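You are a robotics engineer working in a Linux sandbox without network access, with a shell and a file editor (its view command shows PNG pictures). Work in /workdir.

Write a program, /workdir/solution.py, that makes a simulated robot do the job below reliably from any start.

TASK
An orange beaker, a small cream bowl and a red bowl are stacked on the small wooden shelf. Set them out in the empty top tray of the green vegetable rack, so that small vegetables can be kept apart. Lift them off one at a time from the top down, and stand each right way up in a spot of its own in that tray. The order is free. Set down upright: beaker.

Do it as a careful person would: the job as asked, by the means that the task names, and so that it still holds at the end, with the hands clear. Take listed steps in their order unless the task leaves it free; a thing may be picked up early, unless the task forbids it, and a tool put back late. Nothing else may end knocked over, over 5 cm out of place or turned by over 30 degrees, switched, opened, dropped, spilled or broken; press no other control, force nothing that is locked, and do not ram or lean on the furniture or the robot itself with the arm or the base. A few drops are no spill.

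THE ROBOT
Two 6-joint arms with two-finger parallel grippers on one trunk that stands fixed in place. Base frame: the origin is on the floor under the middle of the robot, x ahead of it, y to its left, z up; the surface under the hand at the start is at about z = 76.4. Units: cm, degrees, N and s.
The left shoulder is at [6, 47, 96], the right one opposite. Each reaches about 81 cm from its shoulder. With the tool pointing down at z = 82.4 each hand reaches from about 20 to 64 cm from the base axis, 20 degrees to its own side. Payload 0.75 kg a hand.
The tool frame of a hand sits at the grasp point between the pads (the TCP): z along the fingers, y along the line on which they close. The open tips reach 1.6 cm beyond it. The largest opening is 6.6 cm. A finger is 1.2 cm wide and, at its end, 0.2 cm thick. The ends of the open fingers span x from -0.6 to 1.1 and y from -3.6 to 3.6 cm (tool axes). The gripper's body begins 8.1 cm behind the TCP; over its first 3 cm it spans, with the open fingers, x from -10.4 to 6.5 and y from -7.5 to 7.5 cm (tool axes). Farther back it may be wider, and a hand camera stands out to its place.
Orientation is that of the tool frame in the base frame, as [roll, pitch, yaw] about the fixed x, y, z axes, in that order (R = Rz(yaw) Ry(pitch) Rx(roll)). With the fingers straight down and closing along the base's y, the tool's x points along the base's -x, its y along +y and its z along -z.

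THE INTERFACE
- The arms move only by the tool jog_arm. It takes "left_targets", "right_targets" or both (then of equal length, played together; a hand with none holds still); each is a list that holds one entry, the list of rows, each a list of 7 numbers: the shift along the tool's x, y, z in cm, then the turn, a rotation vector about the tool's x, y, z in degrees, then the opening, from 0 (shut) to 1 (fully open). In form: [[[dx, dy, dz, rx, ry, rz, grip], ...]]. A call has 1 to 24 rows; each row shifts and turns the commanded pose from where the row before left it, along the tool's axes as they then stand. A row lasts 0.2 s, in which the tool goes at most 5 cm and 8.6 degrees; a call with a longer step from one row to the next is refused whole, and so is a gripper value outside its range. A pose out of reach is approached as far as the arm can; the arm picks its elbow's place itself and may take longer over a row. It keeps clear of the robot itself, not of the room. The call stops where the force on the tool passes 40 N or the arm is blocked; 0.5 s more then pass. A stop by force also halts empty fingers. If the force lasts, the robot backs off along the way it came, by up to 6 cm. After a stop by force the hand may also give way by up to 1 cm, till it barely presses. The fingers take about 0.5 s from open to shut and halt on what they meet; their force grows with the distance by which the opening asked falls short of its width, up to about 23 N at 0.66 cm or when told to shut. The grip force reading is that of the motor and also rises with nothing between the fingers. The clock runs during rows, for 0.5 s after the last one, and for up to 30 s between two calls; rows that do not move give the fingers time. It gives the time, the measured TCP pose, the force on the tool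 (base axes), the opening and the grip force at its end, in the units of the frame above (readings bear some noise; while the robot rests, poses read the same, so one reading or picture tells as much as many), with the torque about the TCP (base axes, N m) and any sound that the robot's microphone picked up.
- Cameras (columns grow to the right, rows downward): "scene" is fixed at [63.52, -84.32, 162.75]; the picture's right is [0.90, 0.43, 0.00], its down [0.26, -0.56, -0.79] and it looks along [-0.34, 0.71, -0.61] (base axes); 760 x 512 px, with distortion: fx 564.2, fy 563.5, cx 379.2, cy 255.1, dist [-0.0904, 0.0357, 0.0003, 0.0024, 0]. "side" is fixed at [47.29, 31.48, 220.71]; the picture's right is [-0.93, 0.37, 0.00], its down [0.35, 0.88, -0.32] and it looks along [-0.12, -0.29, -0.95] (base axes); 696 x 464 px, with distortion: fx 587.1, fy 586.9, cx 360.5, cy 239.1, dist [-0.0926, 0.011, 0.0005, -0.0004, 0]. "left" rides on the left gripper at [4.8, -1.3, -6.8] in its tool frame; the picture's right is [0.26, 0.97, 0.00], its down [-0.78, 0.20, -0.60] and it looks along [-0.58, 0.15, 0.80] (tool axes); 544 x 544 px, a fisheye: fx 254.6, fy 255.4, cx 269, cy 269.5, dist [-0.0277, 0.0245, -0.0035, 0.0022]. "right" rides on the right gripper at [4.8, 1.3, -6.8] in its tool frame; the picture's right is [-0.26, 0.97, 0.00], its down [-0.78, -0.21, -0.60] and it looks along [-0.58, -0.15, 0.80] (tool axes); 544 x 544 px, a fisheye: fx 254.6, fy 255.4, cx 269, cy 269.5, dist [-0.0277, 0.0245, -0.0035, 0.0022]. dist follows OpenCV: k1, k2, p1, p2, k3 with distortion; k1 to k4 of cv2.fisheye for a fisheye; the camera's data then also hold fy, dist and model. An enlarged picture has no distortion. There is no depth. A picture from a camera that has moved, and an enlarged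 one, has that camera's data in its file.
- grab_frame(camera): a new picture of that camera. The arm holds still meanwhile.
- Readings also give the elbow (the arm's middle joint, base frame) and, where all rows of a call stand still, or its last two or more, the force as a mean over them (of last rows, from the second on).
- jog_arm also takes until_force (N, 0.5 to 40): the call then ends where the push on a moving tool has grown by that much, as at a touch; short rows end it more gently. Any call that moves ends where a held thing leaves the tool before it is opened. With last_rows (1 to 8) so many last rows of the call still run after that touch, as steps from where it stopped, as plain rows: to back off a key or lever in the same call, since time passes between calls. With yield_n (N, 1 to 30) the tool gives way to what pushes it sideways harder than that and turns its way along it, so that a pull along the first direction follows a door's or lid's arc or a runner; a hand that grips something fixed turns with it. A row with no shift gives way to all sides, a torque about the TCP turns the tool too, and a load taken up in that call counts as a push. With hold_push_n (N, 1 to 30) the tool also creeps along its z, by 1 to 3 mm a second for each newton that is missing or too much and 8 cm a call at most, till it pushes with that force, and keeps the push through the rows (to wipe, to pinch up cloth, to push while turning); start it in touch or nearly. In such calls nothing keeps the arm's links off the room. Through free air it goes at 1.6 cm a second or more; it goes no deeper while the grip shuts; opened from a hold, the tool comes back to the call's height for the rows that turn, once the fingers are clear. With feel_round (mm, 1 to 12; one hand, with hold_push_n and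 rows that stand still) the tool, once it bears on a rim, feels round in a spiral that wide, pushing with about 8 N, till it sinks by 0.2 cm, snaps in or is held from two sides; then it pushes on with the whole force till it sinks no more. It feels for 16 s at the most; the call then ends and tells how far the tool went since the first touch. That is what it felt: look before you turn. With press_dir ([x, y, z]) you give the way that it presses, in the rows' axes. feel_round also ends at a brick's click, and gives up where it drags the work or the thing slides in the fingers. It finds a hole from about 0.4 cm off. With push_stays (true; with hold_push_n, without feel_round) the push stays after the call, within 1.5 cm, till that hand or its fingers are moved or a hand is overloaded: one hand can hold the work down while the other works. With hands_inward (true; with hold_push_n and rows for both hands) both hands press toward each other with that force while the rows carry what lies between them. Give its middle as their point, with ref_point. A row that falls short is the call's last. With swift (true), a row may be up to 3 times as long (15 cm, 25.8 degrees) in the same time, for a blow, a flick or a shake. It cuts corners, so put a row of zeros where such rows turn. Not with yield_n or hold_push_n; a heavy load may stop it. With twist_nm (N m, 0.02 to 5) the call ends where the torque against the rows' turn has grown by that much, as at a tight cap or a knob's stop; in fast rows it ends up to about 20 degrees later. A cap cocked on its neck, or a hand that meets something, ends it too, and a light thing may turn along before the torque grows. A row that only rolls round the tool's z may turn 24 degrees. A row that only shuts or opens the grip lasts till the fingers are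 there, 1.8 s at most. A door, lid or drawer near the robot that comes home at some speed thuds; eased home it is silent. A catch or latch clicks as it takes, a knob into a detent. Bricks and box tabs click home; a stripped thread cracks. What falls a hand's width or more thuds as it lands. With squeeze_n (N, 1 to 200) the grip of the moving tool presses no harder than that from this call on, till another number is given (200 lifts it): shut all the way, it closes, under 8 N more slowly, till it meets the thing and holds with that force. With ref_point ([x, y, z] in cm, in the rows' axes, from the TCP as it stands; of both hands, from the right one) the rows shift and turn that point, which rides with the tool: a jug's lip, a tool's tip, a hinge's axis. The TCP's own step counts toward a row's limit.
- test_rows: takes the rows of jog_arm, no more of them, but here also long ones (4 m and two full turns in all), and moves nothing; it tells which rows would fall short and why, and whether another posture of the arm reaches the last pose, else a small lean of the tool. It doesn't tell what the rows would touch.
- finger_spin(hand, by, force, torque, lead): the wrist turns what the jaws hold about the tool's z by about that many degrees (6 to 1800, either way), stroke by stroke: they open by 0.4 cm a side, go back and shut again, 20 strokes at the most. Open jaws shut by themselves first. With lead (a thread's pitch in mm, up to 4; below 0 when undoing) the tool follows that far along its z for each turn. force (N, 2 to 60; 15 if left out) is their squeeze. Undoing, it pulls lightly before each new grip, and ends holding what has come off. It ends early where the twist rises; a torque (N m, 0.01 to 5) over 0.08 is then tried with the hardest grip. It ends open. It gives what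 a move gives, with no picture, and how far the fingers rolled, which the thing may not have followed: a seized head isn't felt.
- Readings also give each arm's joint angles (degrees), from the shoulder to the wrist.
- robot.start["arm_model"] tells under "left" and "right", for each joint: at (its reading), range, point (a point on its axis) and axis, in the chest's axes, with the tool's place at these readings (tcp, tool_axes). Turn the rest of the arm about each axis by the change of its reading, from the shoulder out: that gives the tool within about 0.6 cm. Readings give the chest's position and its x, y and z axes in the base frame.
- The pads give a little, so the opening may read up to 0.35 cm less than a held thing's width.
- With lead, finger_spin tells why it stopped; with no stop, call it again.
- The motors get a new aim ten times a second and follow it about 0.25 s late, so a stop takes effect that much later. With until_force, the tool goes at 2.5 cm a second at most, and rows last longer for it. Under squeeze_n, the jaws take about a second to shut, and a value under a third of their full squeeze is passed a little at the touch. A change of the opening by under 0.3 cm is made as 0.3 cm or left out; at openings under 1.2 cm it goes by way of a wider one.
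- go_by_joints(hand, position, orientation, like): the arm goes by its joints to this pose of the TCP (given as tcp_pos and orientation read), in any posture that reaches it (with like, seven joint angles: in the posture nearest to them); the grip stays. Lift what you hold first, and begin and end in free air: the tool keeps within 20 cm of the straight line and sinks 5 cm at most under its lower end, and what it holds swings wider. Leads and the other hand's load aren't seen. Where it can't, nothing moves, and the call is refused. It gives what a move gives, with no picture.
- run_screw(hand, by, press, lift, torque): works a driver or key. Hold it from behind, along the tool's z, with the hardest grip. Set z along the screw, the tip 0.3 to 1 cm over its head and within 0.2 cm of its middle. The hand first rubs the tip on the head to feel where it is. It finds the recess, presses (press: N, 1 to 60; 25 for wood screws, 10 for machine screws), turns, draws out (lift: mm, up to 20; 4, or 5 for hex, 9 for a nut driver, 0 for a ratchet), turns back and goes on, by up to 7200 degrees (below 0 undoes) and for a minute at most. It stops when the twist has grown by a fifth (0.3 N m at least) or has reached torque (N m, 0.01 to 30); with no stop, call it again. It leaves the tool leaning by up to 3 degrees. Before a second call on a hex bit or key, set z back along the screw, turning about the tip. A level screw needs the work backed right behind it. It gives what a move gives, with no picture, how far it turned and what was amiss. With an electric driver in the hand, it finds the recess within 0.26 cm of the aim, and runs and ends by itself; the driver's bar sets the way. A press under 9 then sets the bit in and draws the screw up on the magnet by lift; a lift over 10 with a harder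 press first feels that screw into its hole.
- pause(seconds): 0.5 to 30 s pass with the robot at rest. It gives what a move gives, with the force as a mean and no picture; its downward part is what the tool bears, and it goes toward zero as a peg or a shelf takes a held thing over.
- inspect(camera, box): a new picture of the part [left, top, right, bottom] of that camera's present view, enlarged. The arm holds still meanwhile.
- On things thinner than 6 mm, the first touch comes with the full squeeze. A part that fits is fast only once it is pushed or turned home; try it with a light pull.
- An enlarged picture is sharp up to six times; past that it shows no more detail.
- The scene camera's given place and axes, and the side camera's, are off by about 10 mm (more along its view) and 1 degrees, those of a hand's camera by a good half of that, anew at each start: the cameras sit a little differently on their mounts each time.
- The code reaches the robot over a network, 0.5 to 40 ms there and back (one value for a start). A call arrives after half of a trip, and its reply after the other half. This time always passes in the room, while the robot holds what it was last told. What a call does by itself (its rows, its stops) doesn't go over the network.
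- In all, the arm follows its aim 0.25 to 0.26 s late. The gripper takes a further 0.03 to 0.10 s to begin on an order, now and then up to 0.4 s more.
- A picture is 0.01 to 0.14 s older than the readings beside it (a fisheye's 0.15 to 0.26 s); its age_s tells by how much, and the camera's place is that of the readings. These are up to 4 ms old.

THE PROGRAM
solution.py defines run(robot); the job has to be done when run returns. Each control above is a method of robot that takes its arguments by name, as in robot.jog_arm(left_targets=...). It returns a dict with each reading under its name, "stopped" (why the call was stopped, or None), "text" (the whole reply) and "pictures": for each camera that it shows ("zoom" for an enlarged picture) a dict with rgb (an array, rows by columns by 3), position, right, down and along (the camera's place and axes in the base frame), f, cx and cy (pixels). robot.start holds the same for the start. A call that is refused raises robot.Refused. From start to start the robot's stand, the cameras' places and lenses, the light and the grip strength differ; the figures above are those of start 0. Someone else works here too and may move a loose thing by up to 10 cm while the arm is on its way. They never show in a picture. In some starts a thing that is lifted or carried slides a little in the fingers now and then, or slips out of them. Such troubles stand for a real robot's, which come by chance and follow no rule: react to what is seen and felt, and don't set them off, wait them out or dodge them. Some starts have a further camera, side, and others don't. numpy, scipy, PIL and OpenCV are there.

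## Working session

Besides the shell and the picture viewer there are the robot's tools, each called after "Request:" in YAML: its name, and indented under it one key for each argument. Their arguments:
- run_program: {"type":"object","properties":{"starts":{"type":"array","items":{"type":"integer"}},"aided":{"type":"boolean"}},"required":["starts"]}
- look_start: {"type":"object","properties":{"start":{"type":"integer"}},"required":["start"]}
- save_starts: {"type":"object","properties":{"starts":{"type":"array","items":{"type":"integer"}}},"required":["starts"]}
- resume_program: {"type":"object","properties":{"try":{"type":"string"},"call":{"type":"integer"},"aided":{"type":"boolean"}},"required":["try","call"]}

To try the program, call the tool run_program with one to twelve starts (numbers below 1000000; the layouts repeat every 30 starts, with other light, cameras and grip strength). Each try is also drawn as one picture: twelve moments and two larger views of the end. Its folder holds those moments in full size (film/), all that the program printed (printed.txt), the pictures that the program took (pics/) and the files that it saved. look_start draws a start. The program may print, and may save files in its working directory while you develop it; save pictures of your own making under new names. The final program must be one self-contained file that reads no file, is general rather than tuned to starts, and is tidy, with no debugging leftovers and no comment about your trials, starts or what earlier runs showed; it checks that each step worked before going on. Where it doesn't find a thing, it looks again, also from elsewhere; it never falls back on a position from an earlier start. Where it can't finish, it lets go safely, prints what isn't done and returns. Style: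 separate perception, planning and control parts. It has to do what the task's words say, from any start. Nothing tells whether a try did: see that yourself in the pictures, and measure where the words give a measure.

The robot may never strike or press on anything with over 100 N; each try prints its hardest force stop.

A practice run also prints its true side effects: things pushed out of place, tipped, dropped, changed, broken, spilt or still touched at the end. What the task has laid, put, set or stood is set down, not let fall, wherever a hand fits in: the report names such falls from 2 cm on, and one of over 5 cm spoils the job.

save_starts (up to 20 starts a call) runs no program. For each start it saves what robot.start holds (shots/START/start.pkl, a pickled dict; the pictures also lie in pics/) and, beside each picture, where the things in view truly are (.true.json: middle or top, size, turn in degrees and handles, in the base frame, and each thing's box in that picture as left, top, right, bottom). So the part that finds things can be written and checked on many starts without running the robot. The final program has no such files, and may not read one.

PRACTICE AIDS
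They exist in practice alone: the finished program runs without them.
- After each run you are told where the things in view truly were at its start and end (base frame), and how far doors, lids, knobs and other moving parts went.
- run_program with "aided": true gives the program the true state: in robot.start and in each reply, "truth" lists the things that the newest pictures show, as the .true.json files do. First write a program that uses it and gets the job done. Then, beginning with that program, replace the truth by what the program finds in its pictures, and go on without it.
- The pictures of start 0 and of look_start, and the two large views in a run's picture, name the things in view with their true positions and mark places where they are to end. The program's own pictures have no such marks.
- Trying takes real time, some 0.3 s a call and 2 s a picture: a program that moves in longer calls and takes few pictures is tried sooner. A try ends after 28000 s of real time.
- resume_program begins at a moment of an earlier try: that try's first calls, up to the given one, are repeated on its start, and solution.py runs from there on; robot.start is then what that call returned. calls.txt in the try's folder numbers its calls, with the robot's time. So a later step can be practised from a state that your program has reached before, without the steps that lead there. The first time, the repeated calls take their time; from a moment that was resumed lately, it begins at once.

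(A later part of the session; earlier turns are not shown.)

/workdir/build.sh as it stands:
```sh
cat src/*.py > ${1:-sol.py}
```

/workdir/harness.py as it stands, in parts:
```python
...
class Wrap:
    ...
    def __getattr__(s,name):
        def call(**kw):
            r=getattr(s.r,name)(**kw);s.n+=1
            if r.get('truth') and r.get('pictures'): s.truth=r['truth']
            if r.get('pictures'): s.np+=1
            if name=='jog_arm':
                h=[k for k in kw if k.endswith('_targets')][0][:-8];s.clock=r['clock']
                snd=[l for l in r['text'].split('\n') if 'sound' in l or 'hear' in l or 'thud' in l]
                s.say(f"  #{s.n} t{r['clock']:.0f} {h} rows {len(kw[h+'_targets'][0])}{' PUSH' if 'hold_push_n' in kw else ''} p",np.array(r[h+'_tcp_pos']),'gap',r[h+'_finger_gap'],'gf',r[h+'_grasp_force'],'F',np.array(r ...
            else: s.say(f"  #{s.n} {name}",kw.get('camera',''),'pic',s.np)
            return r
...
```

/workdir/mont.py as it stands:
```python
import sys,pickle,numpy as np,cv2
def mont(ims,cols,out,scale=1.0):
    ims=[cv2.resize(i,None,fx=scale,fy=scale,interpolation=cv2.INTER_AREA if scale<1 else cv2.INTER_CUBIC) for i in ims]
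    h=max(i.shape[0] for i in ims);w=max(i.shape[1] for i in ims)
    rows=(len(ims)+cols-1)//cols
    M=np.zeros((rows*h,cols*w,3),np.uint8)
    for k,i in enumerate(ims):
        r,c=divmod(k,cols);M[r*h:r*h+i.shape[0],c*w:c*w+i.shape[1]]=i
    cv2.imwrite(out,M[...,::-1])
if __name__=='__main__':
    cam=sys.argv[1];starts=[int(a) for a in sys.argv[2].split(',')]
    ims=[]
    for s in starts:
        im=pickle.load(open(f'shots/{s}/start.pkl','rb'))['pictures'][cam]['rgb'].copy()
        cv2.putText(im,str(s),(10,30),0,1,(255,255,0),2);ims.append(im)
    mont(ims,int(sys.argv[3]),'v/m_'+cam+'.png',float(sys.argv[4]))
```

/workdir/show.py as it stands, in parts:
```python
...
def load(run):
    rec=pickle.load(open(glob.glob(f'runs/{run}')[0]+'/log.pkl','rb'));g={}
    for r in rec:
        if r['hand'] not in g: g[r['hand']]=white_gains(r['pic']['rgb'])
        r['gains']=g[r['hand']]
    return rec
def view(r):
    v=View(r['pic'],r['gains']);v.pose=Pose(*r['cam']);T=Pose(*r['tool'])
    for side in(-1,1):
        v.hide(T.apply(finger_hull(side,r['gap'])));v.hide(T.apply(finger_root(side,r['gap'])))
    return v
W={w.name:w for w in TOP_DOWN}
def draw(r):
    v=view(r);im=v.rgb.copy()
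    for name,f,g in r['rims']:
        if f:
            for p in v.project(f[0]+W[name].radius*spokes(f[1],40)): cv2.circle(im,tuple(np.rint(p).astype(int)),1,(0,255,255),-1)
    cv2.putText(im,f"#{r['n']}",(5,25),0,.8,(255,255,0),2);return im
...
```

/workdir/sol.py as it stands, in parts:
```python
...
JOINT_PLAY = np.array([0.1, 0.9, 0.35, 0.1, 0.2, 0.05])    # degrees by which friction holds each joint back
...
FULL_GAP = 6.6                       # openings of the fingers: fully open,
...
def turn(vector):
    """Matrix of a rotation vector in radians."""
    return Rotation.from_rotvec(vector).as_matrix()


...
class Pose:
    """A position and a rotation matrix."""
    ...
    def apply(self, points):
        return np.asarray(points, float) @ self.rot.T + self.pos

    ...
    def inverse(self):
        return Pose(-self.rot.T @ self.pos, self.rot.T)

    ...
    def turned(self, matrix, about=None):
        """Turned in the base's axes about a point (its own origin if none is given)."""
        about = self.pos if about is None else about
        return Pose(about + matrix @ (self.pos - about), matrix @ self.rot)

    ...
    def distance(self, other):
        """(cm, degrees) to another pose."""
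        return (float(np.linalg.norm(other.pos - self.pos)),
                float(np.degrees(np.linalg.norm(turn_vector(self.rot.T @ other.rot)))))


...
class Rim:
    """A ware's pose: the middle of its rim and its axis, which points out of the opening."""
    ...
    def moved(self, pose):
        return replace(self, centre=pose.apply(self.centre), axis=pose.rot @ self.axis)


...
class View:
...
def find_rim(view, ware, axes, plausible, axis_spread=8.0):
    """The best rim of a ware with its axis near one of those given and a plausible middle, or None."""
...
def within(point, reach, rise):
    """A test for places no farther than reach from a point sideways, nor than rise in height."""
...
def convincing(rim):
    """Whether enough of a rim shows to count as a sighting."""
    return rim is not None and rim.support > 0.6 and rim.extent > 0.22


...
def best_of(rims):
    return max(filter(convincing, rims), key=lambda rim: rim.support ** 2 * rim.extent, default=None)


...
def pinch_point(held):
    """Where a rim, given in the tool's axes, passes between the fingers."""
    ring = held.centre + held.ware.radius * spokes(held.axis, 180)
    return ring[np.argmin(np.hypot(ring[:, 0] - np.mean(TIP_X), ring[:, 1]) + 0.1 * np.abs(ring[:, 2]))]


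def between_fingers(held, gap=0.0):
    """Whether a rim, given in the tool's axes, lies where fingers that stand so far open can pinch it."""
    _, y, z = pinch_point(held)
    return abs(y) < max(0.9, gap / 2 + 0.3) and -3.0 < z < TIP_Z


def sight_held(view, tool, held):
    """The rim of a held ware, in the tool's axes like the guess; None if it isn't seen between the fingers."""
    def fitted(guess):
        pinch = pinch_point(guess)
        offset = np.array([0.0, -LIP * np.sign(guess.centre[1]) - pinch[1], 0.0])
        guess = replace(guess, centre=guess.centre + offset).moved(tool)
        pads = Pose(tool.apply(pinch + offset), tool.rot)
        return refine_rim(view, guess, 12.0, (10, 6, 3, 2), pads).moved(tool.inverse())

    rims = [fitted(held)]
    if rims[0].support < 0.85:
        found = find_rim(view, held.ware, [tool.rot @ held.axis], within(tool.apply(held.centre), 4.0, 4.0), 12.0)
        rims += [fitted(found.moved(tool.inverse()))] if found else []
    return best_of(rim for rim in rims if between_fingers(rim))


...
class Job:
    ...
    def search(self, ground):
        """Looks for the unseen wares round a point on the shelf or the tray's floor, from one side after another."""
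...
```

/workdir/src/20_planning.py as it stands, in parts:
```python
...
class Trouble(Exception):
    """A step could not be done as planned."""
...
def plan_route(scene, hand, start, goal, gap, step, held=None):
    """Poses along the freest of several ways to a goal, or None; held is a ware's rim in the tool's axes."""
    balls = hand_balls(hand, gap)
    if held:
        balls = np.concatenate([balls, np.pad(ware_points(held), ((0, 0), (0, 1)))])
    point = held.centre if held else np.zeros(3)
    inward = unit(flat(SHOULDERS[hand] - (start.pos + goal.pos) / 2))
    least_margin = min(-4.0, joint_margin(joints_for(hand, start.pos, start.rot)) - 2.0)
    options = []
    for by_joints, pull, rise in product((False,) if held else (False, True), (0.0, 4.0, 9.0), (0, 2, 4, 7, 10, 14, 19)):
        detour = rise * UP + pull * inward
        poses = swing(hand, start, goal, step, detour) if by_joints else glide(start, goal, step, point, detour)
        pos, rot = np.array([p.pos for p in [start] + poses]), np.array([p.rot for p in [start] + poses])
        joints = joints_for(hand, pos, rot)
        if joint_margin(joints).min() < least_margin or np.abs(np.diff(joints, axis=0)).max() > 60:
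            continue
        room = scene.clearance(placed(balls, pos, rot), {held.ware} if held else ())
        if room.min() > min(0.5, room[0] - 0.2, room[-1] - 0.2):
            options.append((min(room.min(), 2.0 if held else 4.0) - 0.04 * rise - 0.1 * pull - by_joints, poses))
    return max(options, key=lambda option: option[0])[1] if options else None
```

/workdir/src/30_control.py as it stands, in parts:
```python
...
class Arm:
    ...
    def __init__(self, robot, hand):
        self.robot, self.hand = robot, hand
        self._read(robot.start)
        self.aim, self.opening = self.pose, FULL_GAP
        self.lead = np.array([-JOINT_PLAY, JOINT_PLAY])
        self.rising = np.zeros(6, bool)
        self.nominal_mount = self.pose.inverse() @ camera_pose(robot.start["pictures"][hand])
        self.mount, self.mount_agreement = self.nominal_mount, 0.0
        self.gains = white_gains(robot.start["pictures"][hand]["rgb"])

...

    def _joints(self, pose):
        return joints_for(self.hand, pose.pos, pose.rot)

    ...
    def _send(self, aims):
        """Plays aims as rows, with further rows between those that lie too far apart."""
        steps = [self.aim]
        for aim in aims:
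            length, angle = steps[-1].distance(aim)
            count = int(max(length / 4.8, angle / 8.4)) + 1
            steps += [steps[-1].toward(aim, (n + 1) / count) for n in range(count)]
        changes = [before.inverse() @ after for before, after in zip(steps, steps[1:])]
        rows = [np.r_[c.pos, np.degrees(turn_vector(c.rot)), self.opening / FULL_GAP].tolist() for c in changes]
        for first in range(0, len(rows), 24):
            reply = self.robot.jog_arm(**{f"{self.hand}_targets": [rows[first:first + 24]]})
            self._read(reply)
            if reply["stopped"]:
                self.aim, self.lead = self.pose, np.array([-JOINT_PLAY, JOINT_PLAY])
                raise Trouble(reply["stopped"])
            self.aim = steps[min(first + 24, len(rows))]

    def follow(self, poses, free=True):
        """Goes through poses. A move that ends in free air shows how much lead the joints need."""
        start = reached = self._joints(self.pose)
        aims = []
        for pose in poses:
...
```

View /workdir/runs/024_start58/film.png

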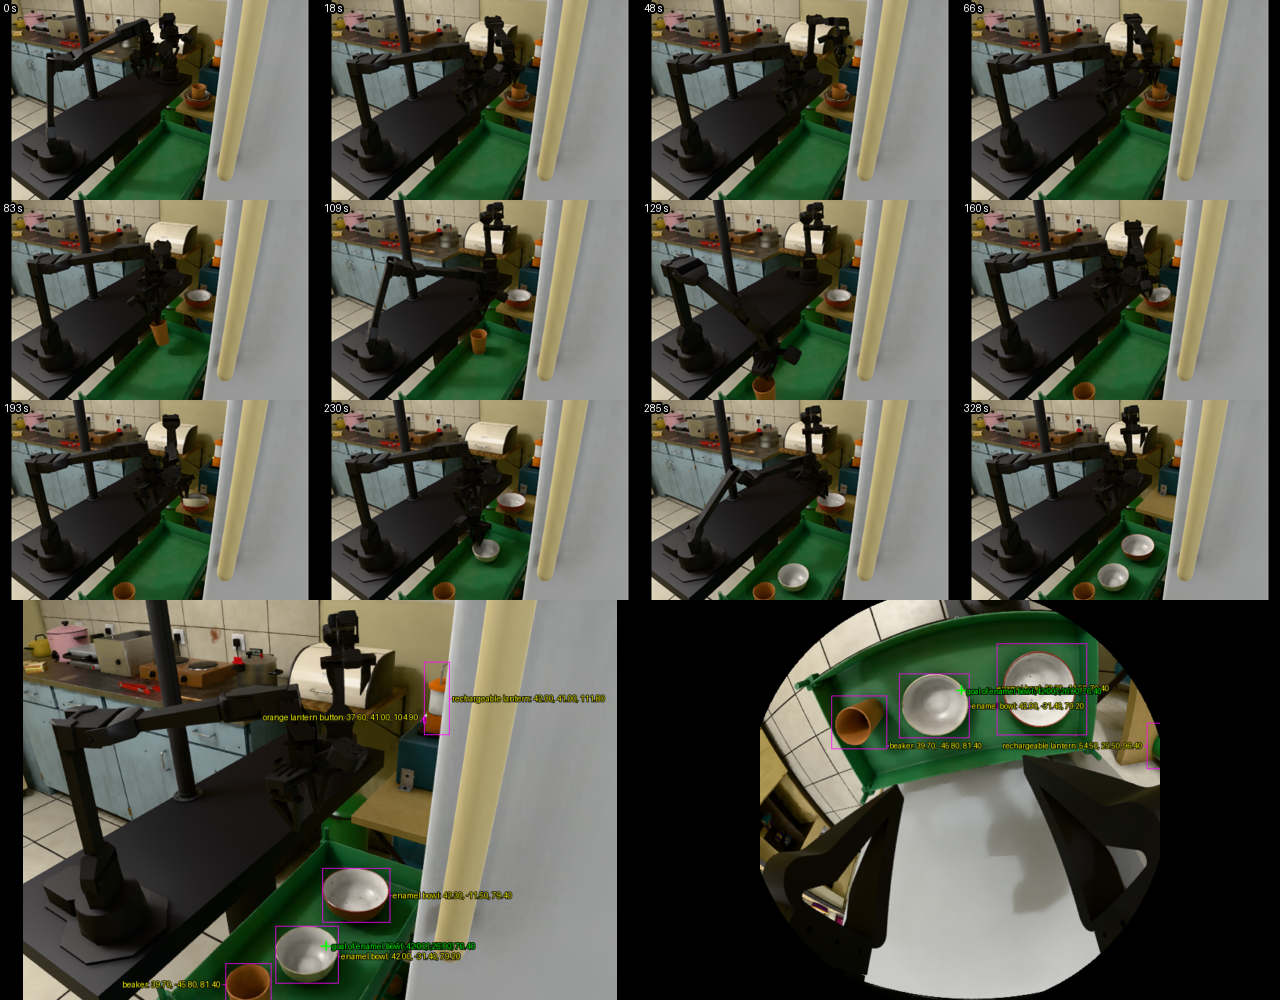

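```bash
cd /workdir && sed -n 20,26p runs/024_start58/calls.txt | cut -c1-400; python3 - <<'E'
import glob,re,numpy as np
for f in sorted(glob.glob('runs/01[5-9]*/log.txt')+glob.glob('runs/02*/log.txt')):
    if '/018' in f: continue
    E=[];L=[]
    for l in open(f):
        m=re.search(r'err \[(.*?)\] ([\d.]+) lead \[(.*?)\]',l)
        if m: E.append([np.linalg.norm(np.array(m.group(1).split(),float)),float(m.group(2))]);L.append(np.array(m.group(3).split(),float))
    if E: E=np.array(E);L=np.array(L);print(f.split('/')[1],'err max %.1f cm %.1f deg'%tuple(E.max(0)),'lead sh %.1f..%.1f el %.1f..%.1f'%(L[:,:2].min(),L[:,:2].max(),L[:,2:].min(),L[:,2:].max()))
E
```

```text
20 23.2 s grab_frame
21 26.7 s jog_arm
22 32.0 s jog_arm
23 34.0 s jog_arm
24 35.3 s jog_arm
25 36.7 s jog_arm
26 38.0 s jog_arm
015_start18 err max 1.8 cm 2.9 deg lead sh -3.5..2.2 el -1.2..2.7
015_start26 err max 2.0 cm 2.5 deg lead sh -2.4..2.6 el -2.5..1.5
015_start27 err max 1.0 cm 1.9 deg lead sh -2.4..2.1 el -1.1..1.1
015_start28 err max 1.3 cm 1.9 deg lead sh -2.1..1.4 el -1.7..1.0
015_start29 err max 1.0 cm 2.8 deg lead sh -2.7..1.5 el -1.2..2.4
015_start30 err max 1.3 cm 2.6 deg lead sh -3.0..1.5 el -3.9..1.5
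015_start31 err max 1.2 cm 2.4 deg lead sh -2.3..1.7 el -2.5..1.5
015_start32 err max 1.0 cm 2.4 deg lead sh -2.4..2.4 el -1.7..0.8
015_start33 err max 1.0 cm 2.4 deg lead sh -2.8..1.6 el -0.8..1.6
015_start34 err max 1.1 cm 1.9 deg lead sh -2.6..1.9 el -1.9..1.1
015_start35 err max 1.0 cm 2.1 deg lead sh -2.5..2.0 el -1.4..1.5
015_start36 err max 1.2 cm 2.4 deg lead sh -3.1..1.2 el -0.7..2.0
019_start26 err max 1.3 cm 2.1 deg lead sh -2.1..2.3 el -1.5..0.8
019_start31 err max 1.3 cm 2.3 deg lead sh -2.5..1.6 el -1.7..1.2
019_start32 err max 1.3 cm 2.2 deg lead sh -2.3..1.9 el -1.5..0.9
019_start34 err max 1.6 cm 2.2 deg lead sh -3.5..1.8 el -1.3..2.8
019_start36 err max 1.1 cm 1.5 deg lead sh -2.5..1.6 el -1.3..0.9
019_start38 err max 1.4 cm 2.2 deg lead sh -2.9..1.4 el -1.0..2.4
019_start39 err max 1.2 cm 1.9 deg lead sh -2.7..2.2 el -0.9..2.1
019_start40 err max 1.0 cm 1.9 deg lead sh -2.9..1.9 el -1.2..2.5
020_start11 err max 1.1 cm 2.0 deg lead sh -2.3..2.1 el -1.1..2.1
020_start14 err max 1.0 cm 1.7 deg lead sh -3.0..1.6 el -1.4..3.0
020_start22 err max 1.1 cm 2.2 deg lead sh -2.8..1.9 el -0.9..1.8
020_start41 err max 1.1 cm 2.0 deg lead sh -2.1..2.2 el -1.4..1.1
020_start42 err max 1.2 cm 2.0 deg lead sh -2.5..1.6 el -1.1..1.4
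020_start43 err max 0.9 cm 2.2 deg lead sh -2.8..2.0 el -1.3..1.7
021_start11 err max 1.4 cm 1.8 deg lead sh -2.9..1.3 el -0.9..2.0
021_start44 err max 1.5 cm 2.0 deg lead sh -3.0..1.6 el -1.4..1.9
021_start45 err max 0.9 cm 2.2 deg lead sh -3.1..1.4 el -0.8..1.7
021_start46 err max 1.0 cm 2.2 deg lead sh -2.5..1.9 el -1.0..1.3
021_start47 err max 1.2 cm 2.1 deg lead sh -2.5..2.3 el -1.7..0.7
021_start48 err max 1.0 cm 2.3 deg lead sh -3.2..1.4 el -1.0..3.1
022_start49 err max 1.4 cm 2.2 deg lead sh -2.6..2.0 el -1.3..1.5
022_start50 err max 1.0 cm 2.1 deg lead sh -2.9..2.1 el -1.7..2.2
022_start51 err max 1.2 cm 2.4 deg lead sh -3.0..1.8 el -0.8..1.6
022_start52 err max 0.7 cm 2.4 deg lead sh -3.1..1.6 el -0.8..2.0
023_start53 err max 6.1 cm 6.0 deg lead sh -5.6..5.3 el -14.7..1.2
023_start54 err max 0.8 cm 1.8 deg lead sh -2.4..2.0 el -0.9..2.3
023_start55 err max 1.0 cm 2.0 deg lead sh -2.7..2.1 el -1.4..1.2
023_start56 err max 1.1 cm 1.8 deg lead sh -2.2..2.2 el -1.8..1.5
024_start57 err max 1.2 cm 2.1 deg lead sh -3.0..1.9 el -1.9..2.0
024_start58 err max 7.3 cm 17.5 deg lead sh -2.4..17.2 el -19.1..1.4
024_start59 err max 1.1 cm 2.7 deg lead sh -2.4..2.3 el -1.1..1.0
```

```bash
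cd /workdir && cat > solution.py <<'E'
import numpy as np
def run(robot):
    def show(tag,r):
        print(tag,r['left_tcp_pos'],r['left_orientation'],r['left_joint angles'],'stopped',r['stopped'],'|',[k for k in r if not k.startswith(('left_','right_','chest'))],'|',[l for l in r['text'].split('\n') if not l.startswith(('left_','right_','chest','clock'))])
    show('still',robot.jog_arm(left_targets=[[[0,0,0,0,0,0,1]]*2]))
    show('out',robot.jog_arm(left_targets=[[[0,0,0,-4,0,0,1]]*12]))
    show('still',robot.jog_arm(left_targets=[[[0,0,0,0,0,0,1]]*2]))
    show('back',robot.jog_arm(left_targets=[[[0,0,0,4,0,0,1]]*12]))
    show('out2',robot.jog_arm(left_targets=[[[0,0,0,4,0,0,1]]*12]))
    show('back2',robot.jog_arm(left_targets=[[[0,0,0,-4,0,0,1]]*12]))
E
```

```text
(no output)
```

Request:
run_program:
  starts: [1]
  aided: true

```text
start 1: the program ran to its end; ended at 12 s after 6 calls; force stops 0; side effects: none; picture: runs/025_start1/film.png
truly, at the start (base frame, cm): beaker middle [39.0, 23.0, 92.9], turned -90.0 degrees; top vegetable tray top [42.0, -21.0, 76.4], turned -90.0 degrees; enamel bowl middle [39.0, 23.0, 90.0], turned -90.0 degrees; enamel bowl middle [39.0, 23.0, 89.5], turned -90.0 degrees; meter key enter middle [53.6, 32.5, 125.4], slid to -0.0 (shut 0.0, open 0.3); kitchen light switch middle [57.8, 20.0, 130.0], turned to 50.0 degrees (shut 0.0, open 50.0); orange lantern button middle [37.6, 46.0, 104.9], slid to -0.0 (shut 0.0, open 0.3); meter key nine middle [53.6, 32.5, 129.1], slid to -0.0 (shut 0.0, open 0.3); rechargeable lantern middle [42.0, 46.0, 111.8], turned -90.0 degrees; green lantern button middle [50.1, 30.5, 89.5], slid to -0.0 (shut 0.0, open 0.3); rechargeable lantern middle [54.5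, 30.5, 96.4], turned -90.0 degrees; meter key six middle [53.6, 32.5, 132.8], slid to -0.0 (shut 0.0, open 0.3); meter key three middle [53.6, 32.5, 136.5], slid to -0.0 (shut 0.0, open 0.3); galley light switch middle [57.8, 20.0, 142.0], turned to 50.0 degrees (shut 0.0, open 50.0)
truly, at the end (base frame, cm): beaker middle [39.0, 23.0, 92.9], turned -90.0 degrees; top vegetable tray top [42.0, -21.0, 76.4], turned -90.0 degrees; enamel bowl middle [39.0, 23.0, 90.0], turned -90.0 degrees; enamel bowl middle [39.0, 23.0, 89.5], turned -90.0 degrees; meter key enter middle [53.6, 32.5, 125.4], slid to -0.0 (shut 0.0, open 0.3); kitchen light switch middle [57.8, 20.0, 130.0], turned to 50.0 degrees (shut 0.0, open 50.0); orange lantern button middle [37.6, 46.0, 104.9], slid to -0.0 (shut 0.0, open 0.3); meter key nine middle [53.6, 32.5, 129.1], slid to -0.0 (shut 0.0, open 0.3); rechargeable lantern middle [42.0, 46.0, 111.8], turned -90.0 degrees; green lantern button middle [50.1, 30.5, 89.5], slid to -0.0 (shut 0.0, open 0.3); rechargeable lantern middle [54.5, 30.5, 96.4], turned -90.0 degrees; meter key six middle [53.6, 32.5, 132.8], slid to -0.0 (shut 0.0, open 0.3); meter key three middle [53.6, 32.5, 136.5], slid to -0.0 (shut 0.0, open 0.3); galley light switch middle [57.8, 20.0, 142.0], turned to 50.0 degrees (shut 0.0, open 50.0)
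truly, parts that move: meter key enter slides from 0 (shut) to 3 (open) mm: -0 at the start, -0 to -0 on the way, -0 at the end; kitchen light switch turns from 0 (shut) to 50 (open) degrees: 50 at the start, 50 to 50 on the way, 50 at the end; orange lantern button slides from 0 (shut) to 3 (open) mm: -0 at the start, -0 to -0 on the way, -0 at the end; meter key nine slides from 0 (shut) to 3 (open) mm: -0 at the start, -0 to -0 on the way, -0 at the end; green lantern button slides from 0 (shut) to 3 (open) mm: -0 at the start, -0 to -0 on the way, -0 at the end; meter key six slides from 0 (shut) to 3 (open) mm: -0 at the start, -0 to -0 on the way, -0 at the end; meter key three slides from 0 (shut) to 3 (open) mm: -0 at the start, -0 to -0 on the way, -0 at the end; galley light switch turns from 0 (shut) to 50 (open) degrees: 50 at the start, 50 to 50 on the way, 50 at the end
still [26.9, 10.98, 113.28] [179.4, -0.4, 179.9] [59.9, 15.1, 0.0, 55.8, 0.1, 109.9, 59.7] stopped None | ['stopped', 'text', 'clock', "left joints allow a turn about the tool's z of", 'truth', 'pictures'] | ["left joints allow a turn about the tool's z of: [230.0, -110.0]"]
out [26.87, 11.15, 113.48] [167.1, -0.2, -179.7] [62.5, 25.0, 0.0, 40.9, -7.0, 125.6, 59.2] stopped None | ['stopped', 'text', 'clock', 'left hand out of reach, approached as far as the arm can', "left joints allow a turn about the tool's z of", 'truth', 'pictures'] | ['left hand out of reach, approached as far as the arm can: row 4 (row 4: joint 5 at its end (1 is at the shoulder); short by 0.1 cm and 3.0 degrees)', "left joints allow a turn about the tool's z of: [230.0, -110.0]"]
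still [26.87, 11.14, 113.49] [167.1, -0.2, -179.7] [62.5, 25.0, 0.0, 40.8, -7.0, 125.6, 59.2] stopped None | ['stopped', 'text', 'clock', "left joints allow a turn about the tool's z of", 'truth', 'pictures'] | ["left joints allow a turn about the tool's z of: [230.0, -110.0]"]
back [27.08, 10.85, 112.63] [-146.3, -1.0, 179.8] [49.5, -5.4, 0.0, 89.9, 23.2, 70.7, 46.7] stopped None | ['stopped', 'text', 'clock', "left joints allow a turn about the tool's z of", 'truth', 'pictures'] | ["left joints allow a turn about the tool's z of: [220.0, -120.0]"]
out2 [26.77, 11.03, 113.52] [-97.4, 0.0, 179.9] [37.8, -14.5, 0.0, 124.9, 96.5, 52.2, -20.1] stopped None | ['stopped', 'text', 'clock', "left joints allow a turn about the tool's z of", 'truth', 'pictures'] | ["left joints allow a turn about the tool's z of: [150.0, -190.0]"]
back2 [26.77, 11.33, 113.33] [-144.8, -0.2, 179.8] [49.2, -7.3, 0.0, 91.3, 23.9, 69.9, 45.9] stopped None | ['stopped', 'text', 'clock', "left joints allow a turn about the tool's z of", 'truth', 'pictures'] | ["left joints allow a turn about the tool's z of: [220.0, -120.0]"]
```

```bash
cd /workdir && python3 - <<'E'
def sub(f,pairs):
    p='src/'+f;s=open(p).read()
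    for a,b in pairs:
        assert s.count(a)==1,(f,s.count(a),a)
        s=s.replace(a,b)
    open(p,'w').write(s)
sub('30_control.py',[
('''        self.aim, self.opening = self.pose, FULL_GAP
        self.lead = np.array([-JOINT_PLAY, JOINT_PLAY])
        self.rising = np.zeros(6, bool)
''','''        self._start_afresh()
        self.opening = FULL_GAP
        self.rising = np.zeros(6, bool)
'''),
('''    def _joints(self, pose):''','''    def _start_afresh(self):
        """After a move that was stopped or fell short, the robot counts rows from where the hand is."""
        self.aim, self.lead = self.pose, np.array([-JOINT_PLAY, JOINT_PLAY])

    def _joints(self, pose):'''),
('''            if reply["stopped"]:
                self.aim, self.lead = self.pose, np.array([-JOINT_PLAY, JOINT_PLAY])
                raise Trouble(reply["stopped"])
            self.aim = steps[min(first + 24, len(rows))]
''','''            self.aim = steps[min(first + 24, len(rows))]
            length, angle = self.aim.distance(self.pose)
            if reply["stopped"] or ("out of reach" in reply["text"] and (length > 2.5 or angle > 3.5)):
                self._start_afresh()
                raise Trouble(reply["stopped"] or f"the {self.hand} hand fell short of its aim")
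'''),
])
sub('20_planning.py',[
('''    for by_joints, pull, rise in product((False,) if held else (False, True), (0.0, 4.0, 9.0), (0, 2, 4, 7, 10, 14, 19)):
''','''    for by_joints, pull, rise in product((False,) if held else (False, True), (0, 4, 9), (0, 2, 4, 7, 10, 14, 19)):
''')])
s=open('harness.py').read()
s=s.replace("if 'sound' in l or","if 'out of reach' in l or 'sound' in l or")
open('harness.py','w').write(s)
E
sh build.sh; grep -n 'RIM beaker NONE' -B1 /tmp/l58 | grep grab | head -12; sed -n '100,125p' /tmp/l58 | cut -c1-150 | grep -v '^ err'; python3 show.py 024_start58 11,20,48,51,53,57, 0.95
```

```text
105- #50 grab_frame left pic 16
109- #52 grab_frame left pic 17
116- #55 grab_frame left pic 19
 #47 t67 left rows 5 p [35.52 18.03 97.05] gap 2.22 gf 0.1 F [2. -2.2 7.3] 
 #48 grab_frame left pic 15
 RIM beaker [38.9 18.56 97.92] tilt 2.6 sup 0.70 ext 0.51 pinch [0.46 0.15 -1.07] [0.03 0.28 -0.96] true [39.3 18.3 92.9] tilt 0
 #49 t69 left rows 3 p [35.39 18.05 96.76] gap 0.2 gf 33.2 F [0.3 0.3 3.5] 
 #50 grab_frame left pic 16
 RIM beaker NONE [39.7, 17.3, 93.4]
 #51 t72 left rows 12 p [34.78 19.81 103.59] gap 0.2 gf 32.9 F [-0.9 -1.6 -9.6] 
 #52 grab_frame left pic 17
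 RIM beaker NONE [39.1, 19.3, 100.2]
 #53 grab_frame right pic 18
 TRAY [41.44 -27.03 76.61] 88.5 [-1. 1. 0.] 114.4
PUT (array([37.43, -8.92, 86.61]), 0.67)
 #54 t78 left rows 23 p [29.43 -7.25 97.25] gap 0.19 gf 33.3 F [-8.6 27.7 -6. ] 
 #55 grab_frame left pic 19
 RIM beaker NONE [33.3, -10.0, 94.0]
 TRAY [40.41 -26.35 76.74] 86.9 [-2.12 -1.21 0. ] 31.2
 #56 t82 left rows 13 p [30.46 -9.4 90.24] gap 0.19 gf 32.7 F [-10.7 27.3 -3.1] 
 #57 grab_frame left pic 20
 RIM beaker [32.49 -11.48 91.67] tilt 14.9 sup 0.77 ext 0.30 pinch [0.5 -0.13 -0.81] [-0.07 0.1 -0.99] true [34.1 -12.3 86.8] tilt 18
 #58 t83 left rows 1 p [30.48 -9.47 89.94] gap 0.19 gf 33.2 F [-10.7 27.4 -2.2] 
 #59 t83 left rows 1 p [30.52 -9.55 89.65] gap 0.19 gf 33.1 F [-10. 27.4 -1.9] 
 #60 t84 left rows 1 p [30.57 -9.72 89.72] gap 0.19 gf 32.6 F [-3.6 5.6 3. ] 
```

View /workdir/v/a.png

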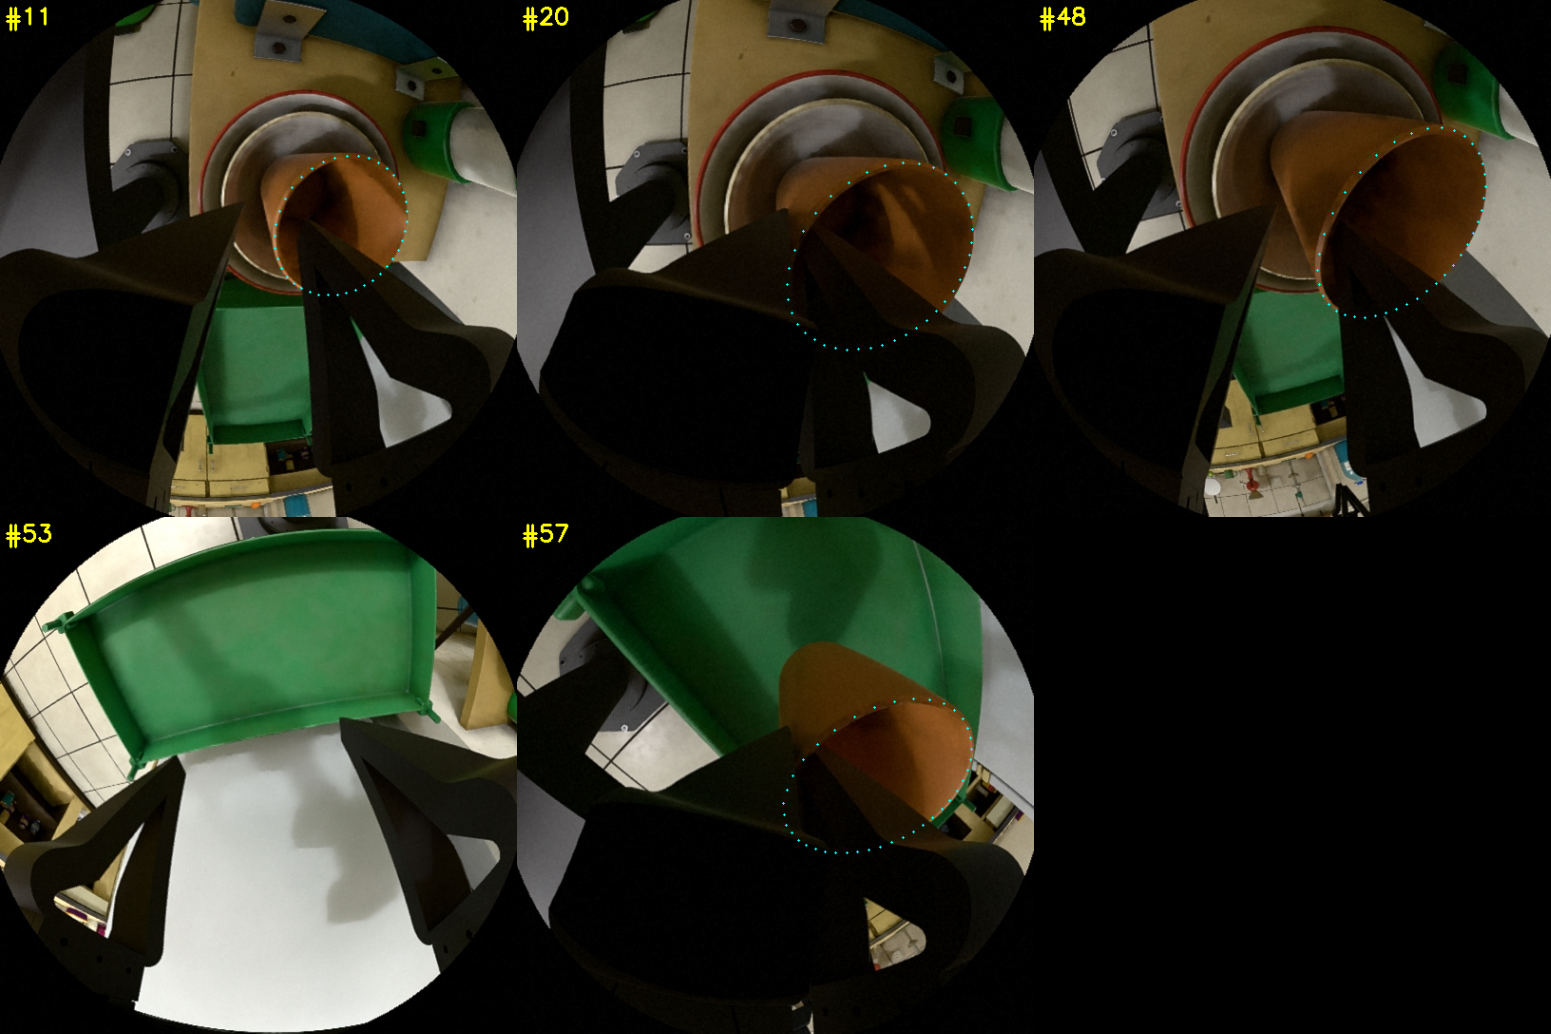

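```bash
cd /workdir && cat > t29.py <<'E'
import glob,pickle,numpy as np,sys
from show import *
tot=0;miss=[];S=[]
for d in sorted(glob.glob('runs/01[59]*')+glob.glob('runs/02[0-4]*')):
    try: rec=pickle.load(open(d+'/log.pkl','rb'))
    except Exception: continue
    for r in rec:
        if 0.12<r['gap']<0.6 and r['rims']:
            n,f,g=r['rims'][0];tot+=1
            if f is None: miss.append((d,r['n'],n))
            else: S.append((f[2],f[3],n=='beaker'))
print(tot,miss);S=np.array(S);print(np.percentile(S[S[:,2]==1,0],[0,1,5,20,50]),np.percentile(S[S[:,2]==0,0],[0,1,5,20,50]))
rec=load('024_start58')
ims=[]
for r in rec:
    if r['n'] in(50,52,55):
        v=view(r);T=Pose(*r['tool']);n,f,g=r['rims'][0];held=Rim(W[n],*g).moved(T.inverse())
        import sol
        out=[];orig=sol.refine_rim
        def rr(*a,**k):
            x=orig(*a,**k);out.append(x);return x
        sol.refine_rim=rr;sol.sight_held(v,T,held);sol.refine_rim=orig
        t=[x for x in r['truth'] if x['name']=='beaker'][0]
        for x in (out[0],out[-1]): print(r['n'],x.centre.round(2),round(x.tilt,1),round(x.support,2),round(x.extent,2),pinch_point(x.moved(T.inverse())).round(2),x.moved(T.inverse()).axis.round(2),t['tilt'])
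        x=out[0];r['rims']=[(n,(x.centre,x.axis),None)];ims.append(draw(r))
mont(ims,3,'v/a.png',.95)
E
python3 t29.py
```

```text
1114 [('runs/019_start26', 179, 'red bowl'), ('runs/021_start46', 96, 'cream bowl'), ('runs/023_start54', 122, 'cream bowl'), ('runs/023_start54', 126, 'cream bowl'), ('runs/023_start54', 128, 'cream bowl'), ('runs/023_start54', 145, 'cream bowl'), ('runs/024_start57', 23, 'beaker'), ('runs/024_start57', 25, 'beaker'), ('runs/024_start57', 37, 'beaker'), ('runs/024_start58', 50, 'beaker'), ('runs/024_start58', 52, 'beaker'), ('runs/024_start58', 55, 'beaker')]
[0.66101695 0.72697682 0.77777778 0.86666667 0.9516129 ] [0.64516129 0.70242947 0.86421418 0.94230769 0.98373876]
50 [38.56 18.65 97.76] 6.1 0.06 0.03 [ 0.4  -0.11 -1.03] [ 0.12  0.18 -0.98] 13
50 [ 37.65  17.64 100.51] 4.4 0.0 0.0 [ 0.43 -0.15 -4.13] [-0.02  0.29 -0.96] 13
52 [ 37.69  20.18 104.94] 25.5 0.05 0.03 [ 0.33 -0.26 -1.27] [ 0.42  0.03 -0.91] 13
52 [ 37.29  19.16 105.98] 4.9 0.51 0.17 [ 0.42 -0.13 -2.77] [-0.02  0.3  -0.96] 13
55 [31.52 -8.72 98.92] 27.7 0.13 0.06 [ 0.37 -0.44 -0.75] [ 0.41 -0.03 -0.91] 19
55 [31.89 -9.29 97.77] 35.3 0.45 0.21 [ 0.45 -0.13  1.31] [-0.22 -0.2  -0.95] 19
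```

View /workdir/v/a.png

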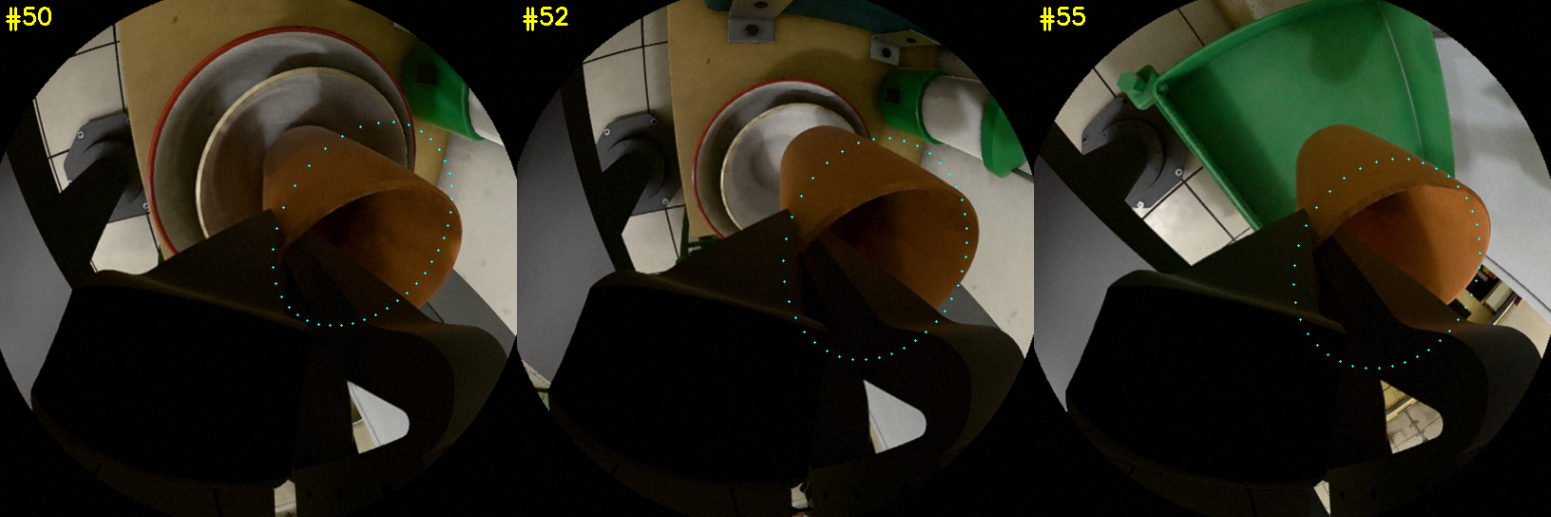

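```bash
cd /workdir && python3 - <<'E'
def sub(f,pairs):
    p='src/'+f;s=open(p).read()
    for a,b in pairs:
        assert s.count(a)==1,(f,s.count(a),a)
        s=s.replace(a,b)
    open(p,'w').write(s)
sub('10_perception.py',[
('''    rims = [fitted(held)]
    if rims[0].support < 0.85:
        found = find_rim(view, held.ware, [tool.rot @ held.axis], within(tool.apply(held.centre), 4.0, 4.0), 12.0)
        rims += [fitted(found.moved(tool.inverse()))] if found else []
    return best_of(rim for rim in rims if between_fingers(rim))
''','''    def swung(x, y, z):
        return held.moved(Pose(np.zeros(3), np.eye(3)).turned(turn(np.radians([x, y, z])), pinch_point(held)))

    rims = [fitted(held)]
    if rims[0].support < 0.85:
        found = find_rim(view, held.ware, [tool.rot @ held.axis], within(tool.apply(held.centre), 4.0, 4.0), 12.0)
        rims += [fitted(found.moved(tool.inverse()))] if found else []
    if not any(rim.support > 0.7 and convincing(rim) and between_fingers(rim) for rim in rims):
        rims += [fitted(swung(*angles)) for angles in product((-8, 0, 8), range(-24, 25, 8), range(-16, 17, 8))]
    return best_of(rim for rim in rims if between_fingers(rim))
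''')])
E
sh build.sh; cat > t30.py <<'E'
import glob,pickle,numpy as np,sys,time
from show import *
import sol
ims=[]
cases={'019_start26':[179],'021_start46':[96],'023_start54':[122,126,128,145],'024_start57':[23,25,37],'024_start58':[50,52,55]}
for run,ns in cases.items():
  for r in load(run):
    if r['n'] in ns:
        v=view(r);T=Pose(*r['tool']);n,f,g=r['rims'][0];held=Rim(W[n],*g).moved(T.inverse())
        t0=time.time();x=sol.sight_held(v,T,held)
        t=[q for q in r['truth'] if (q['name']=='beaker' if n=='beaker' else q['name']=='enamel bowl' and (max(q['size'][:2])>13.4)==(n=='red bowl'))]
        print(run,r['n'],n,'%.1fs'%(time.time()-t0),x and (round(x.moved(T).tilt,1),round(x.support,2),round(x.extent,2),pinch_point(x).round(2),x.axis.round(2)),'guess',held.axis.round(2),'true tilt',t and t[0]['tilt'])
        x=(x or held).moved(T);r['rims']=[(n,(x.centre,x.axis),None)];ims.append(draw(r))
mont(ims,4,'v/a.png',.72)
E
python3 t30.py
```

```text
019_start26 179 red bowl 2.9s (1.5, 1.0, 0.28, array([ 0.42, -0.31, -0.81]), array([-0.15,  0.2 , -0.97])) guess [-0.17  0.2  -0.97] true tilt 0
021_start46 96 cream bowl 2.3s None guess [-0.    0.18 -0.98] true tilt 5
023_start54 122 cream bowl 2.5s None guess [-0.07 -0.4  -0.91] true tilt 6
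023_start54 126 cream bowl 2.2s None guess [-0.07 -0.4  -0.91] true tilt 39
023_start54 128 cream bowl 2.3s (34.6, 0.81, 0.42, array([ 0.46, -0.18,  1.25]), array([-0.09,  0.18, -0.98])) guess [-0.07 -0.4  -0.91] true tilt 35
023_start54 145 cream bowl 2.0s (3.1, 1.0, 0.53, array([ 0.38, -0.23,  1.49]), array([-0.1 , -0.45, -0.89])) guess [-0.07 -0.4  -0.91] true tilt 3
024_start57 23 beaker 2.1s (2.8, 0.72, 0.23, array([ 0.47, -0.11, -0.77]), array([-0.41,  0.05, -0.91])) guess [-0.37  0.05 -0.93] true tilt 7
024_start57 25 beaker 2.1s None guess [-0.37  0.05 -0.93] true tilt 7
024_start57 37 beaker 2.0s None guess [-0.37  0.05 -0.93] true tilt 7
024_start58 50 beaker 2.2s (10.9, 0.89, 0.34, array([ 0.45, -0.16, -1.01]), array([-0.08,  0.08, -0.99])) guess [ 0.03  0.28 -0.96] true tilt 13
024_start58 52 beaker 2.3s (14.0, 0.67, 0.26, array([ 0.46, -0.29, -0.97]), array([-0.18,  0.09, -0.98])) guess [ 0.03  0.28 -0.96] true tilt 13
024_start58 55 beaker 2.2s (16.0, 0.85, 0.33, array([ 0.47, -0.17, -0.87]), array([-0.06,  0.1 , -0.99])) guess [ 0.03  0.28 -0.96] true tilt 19
```

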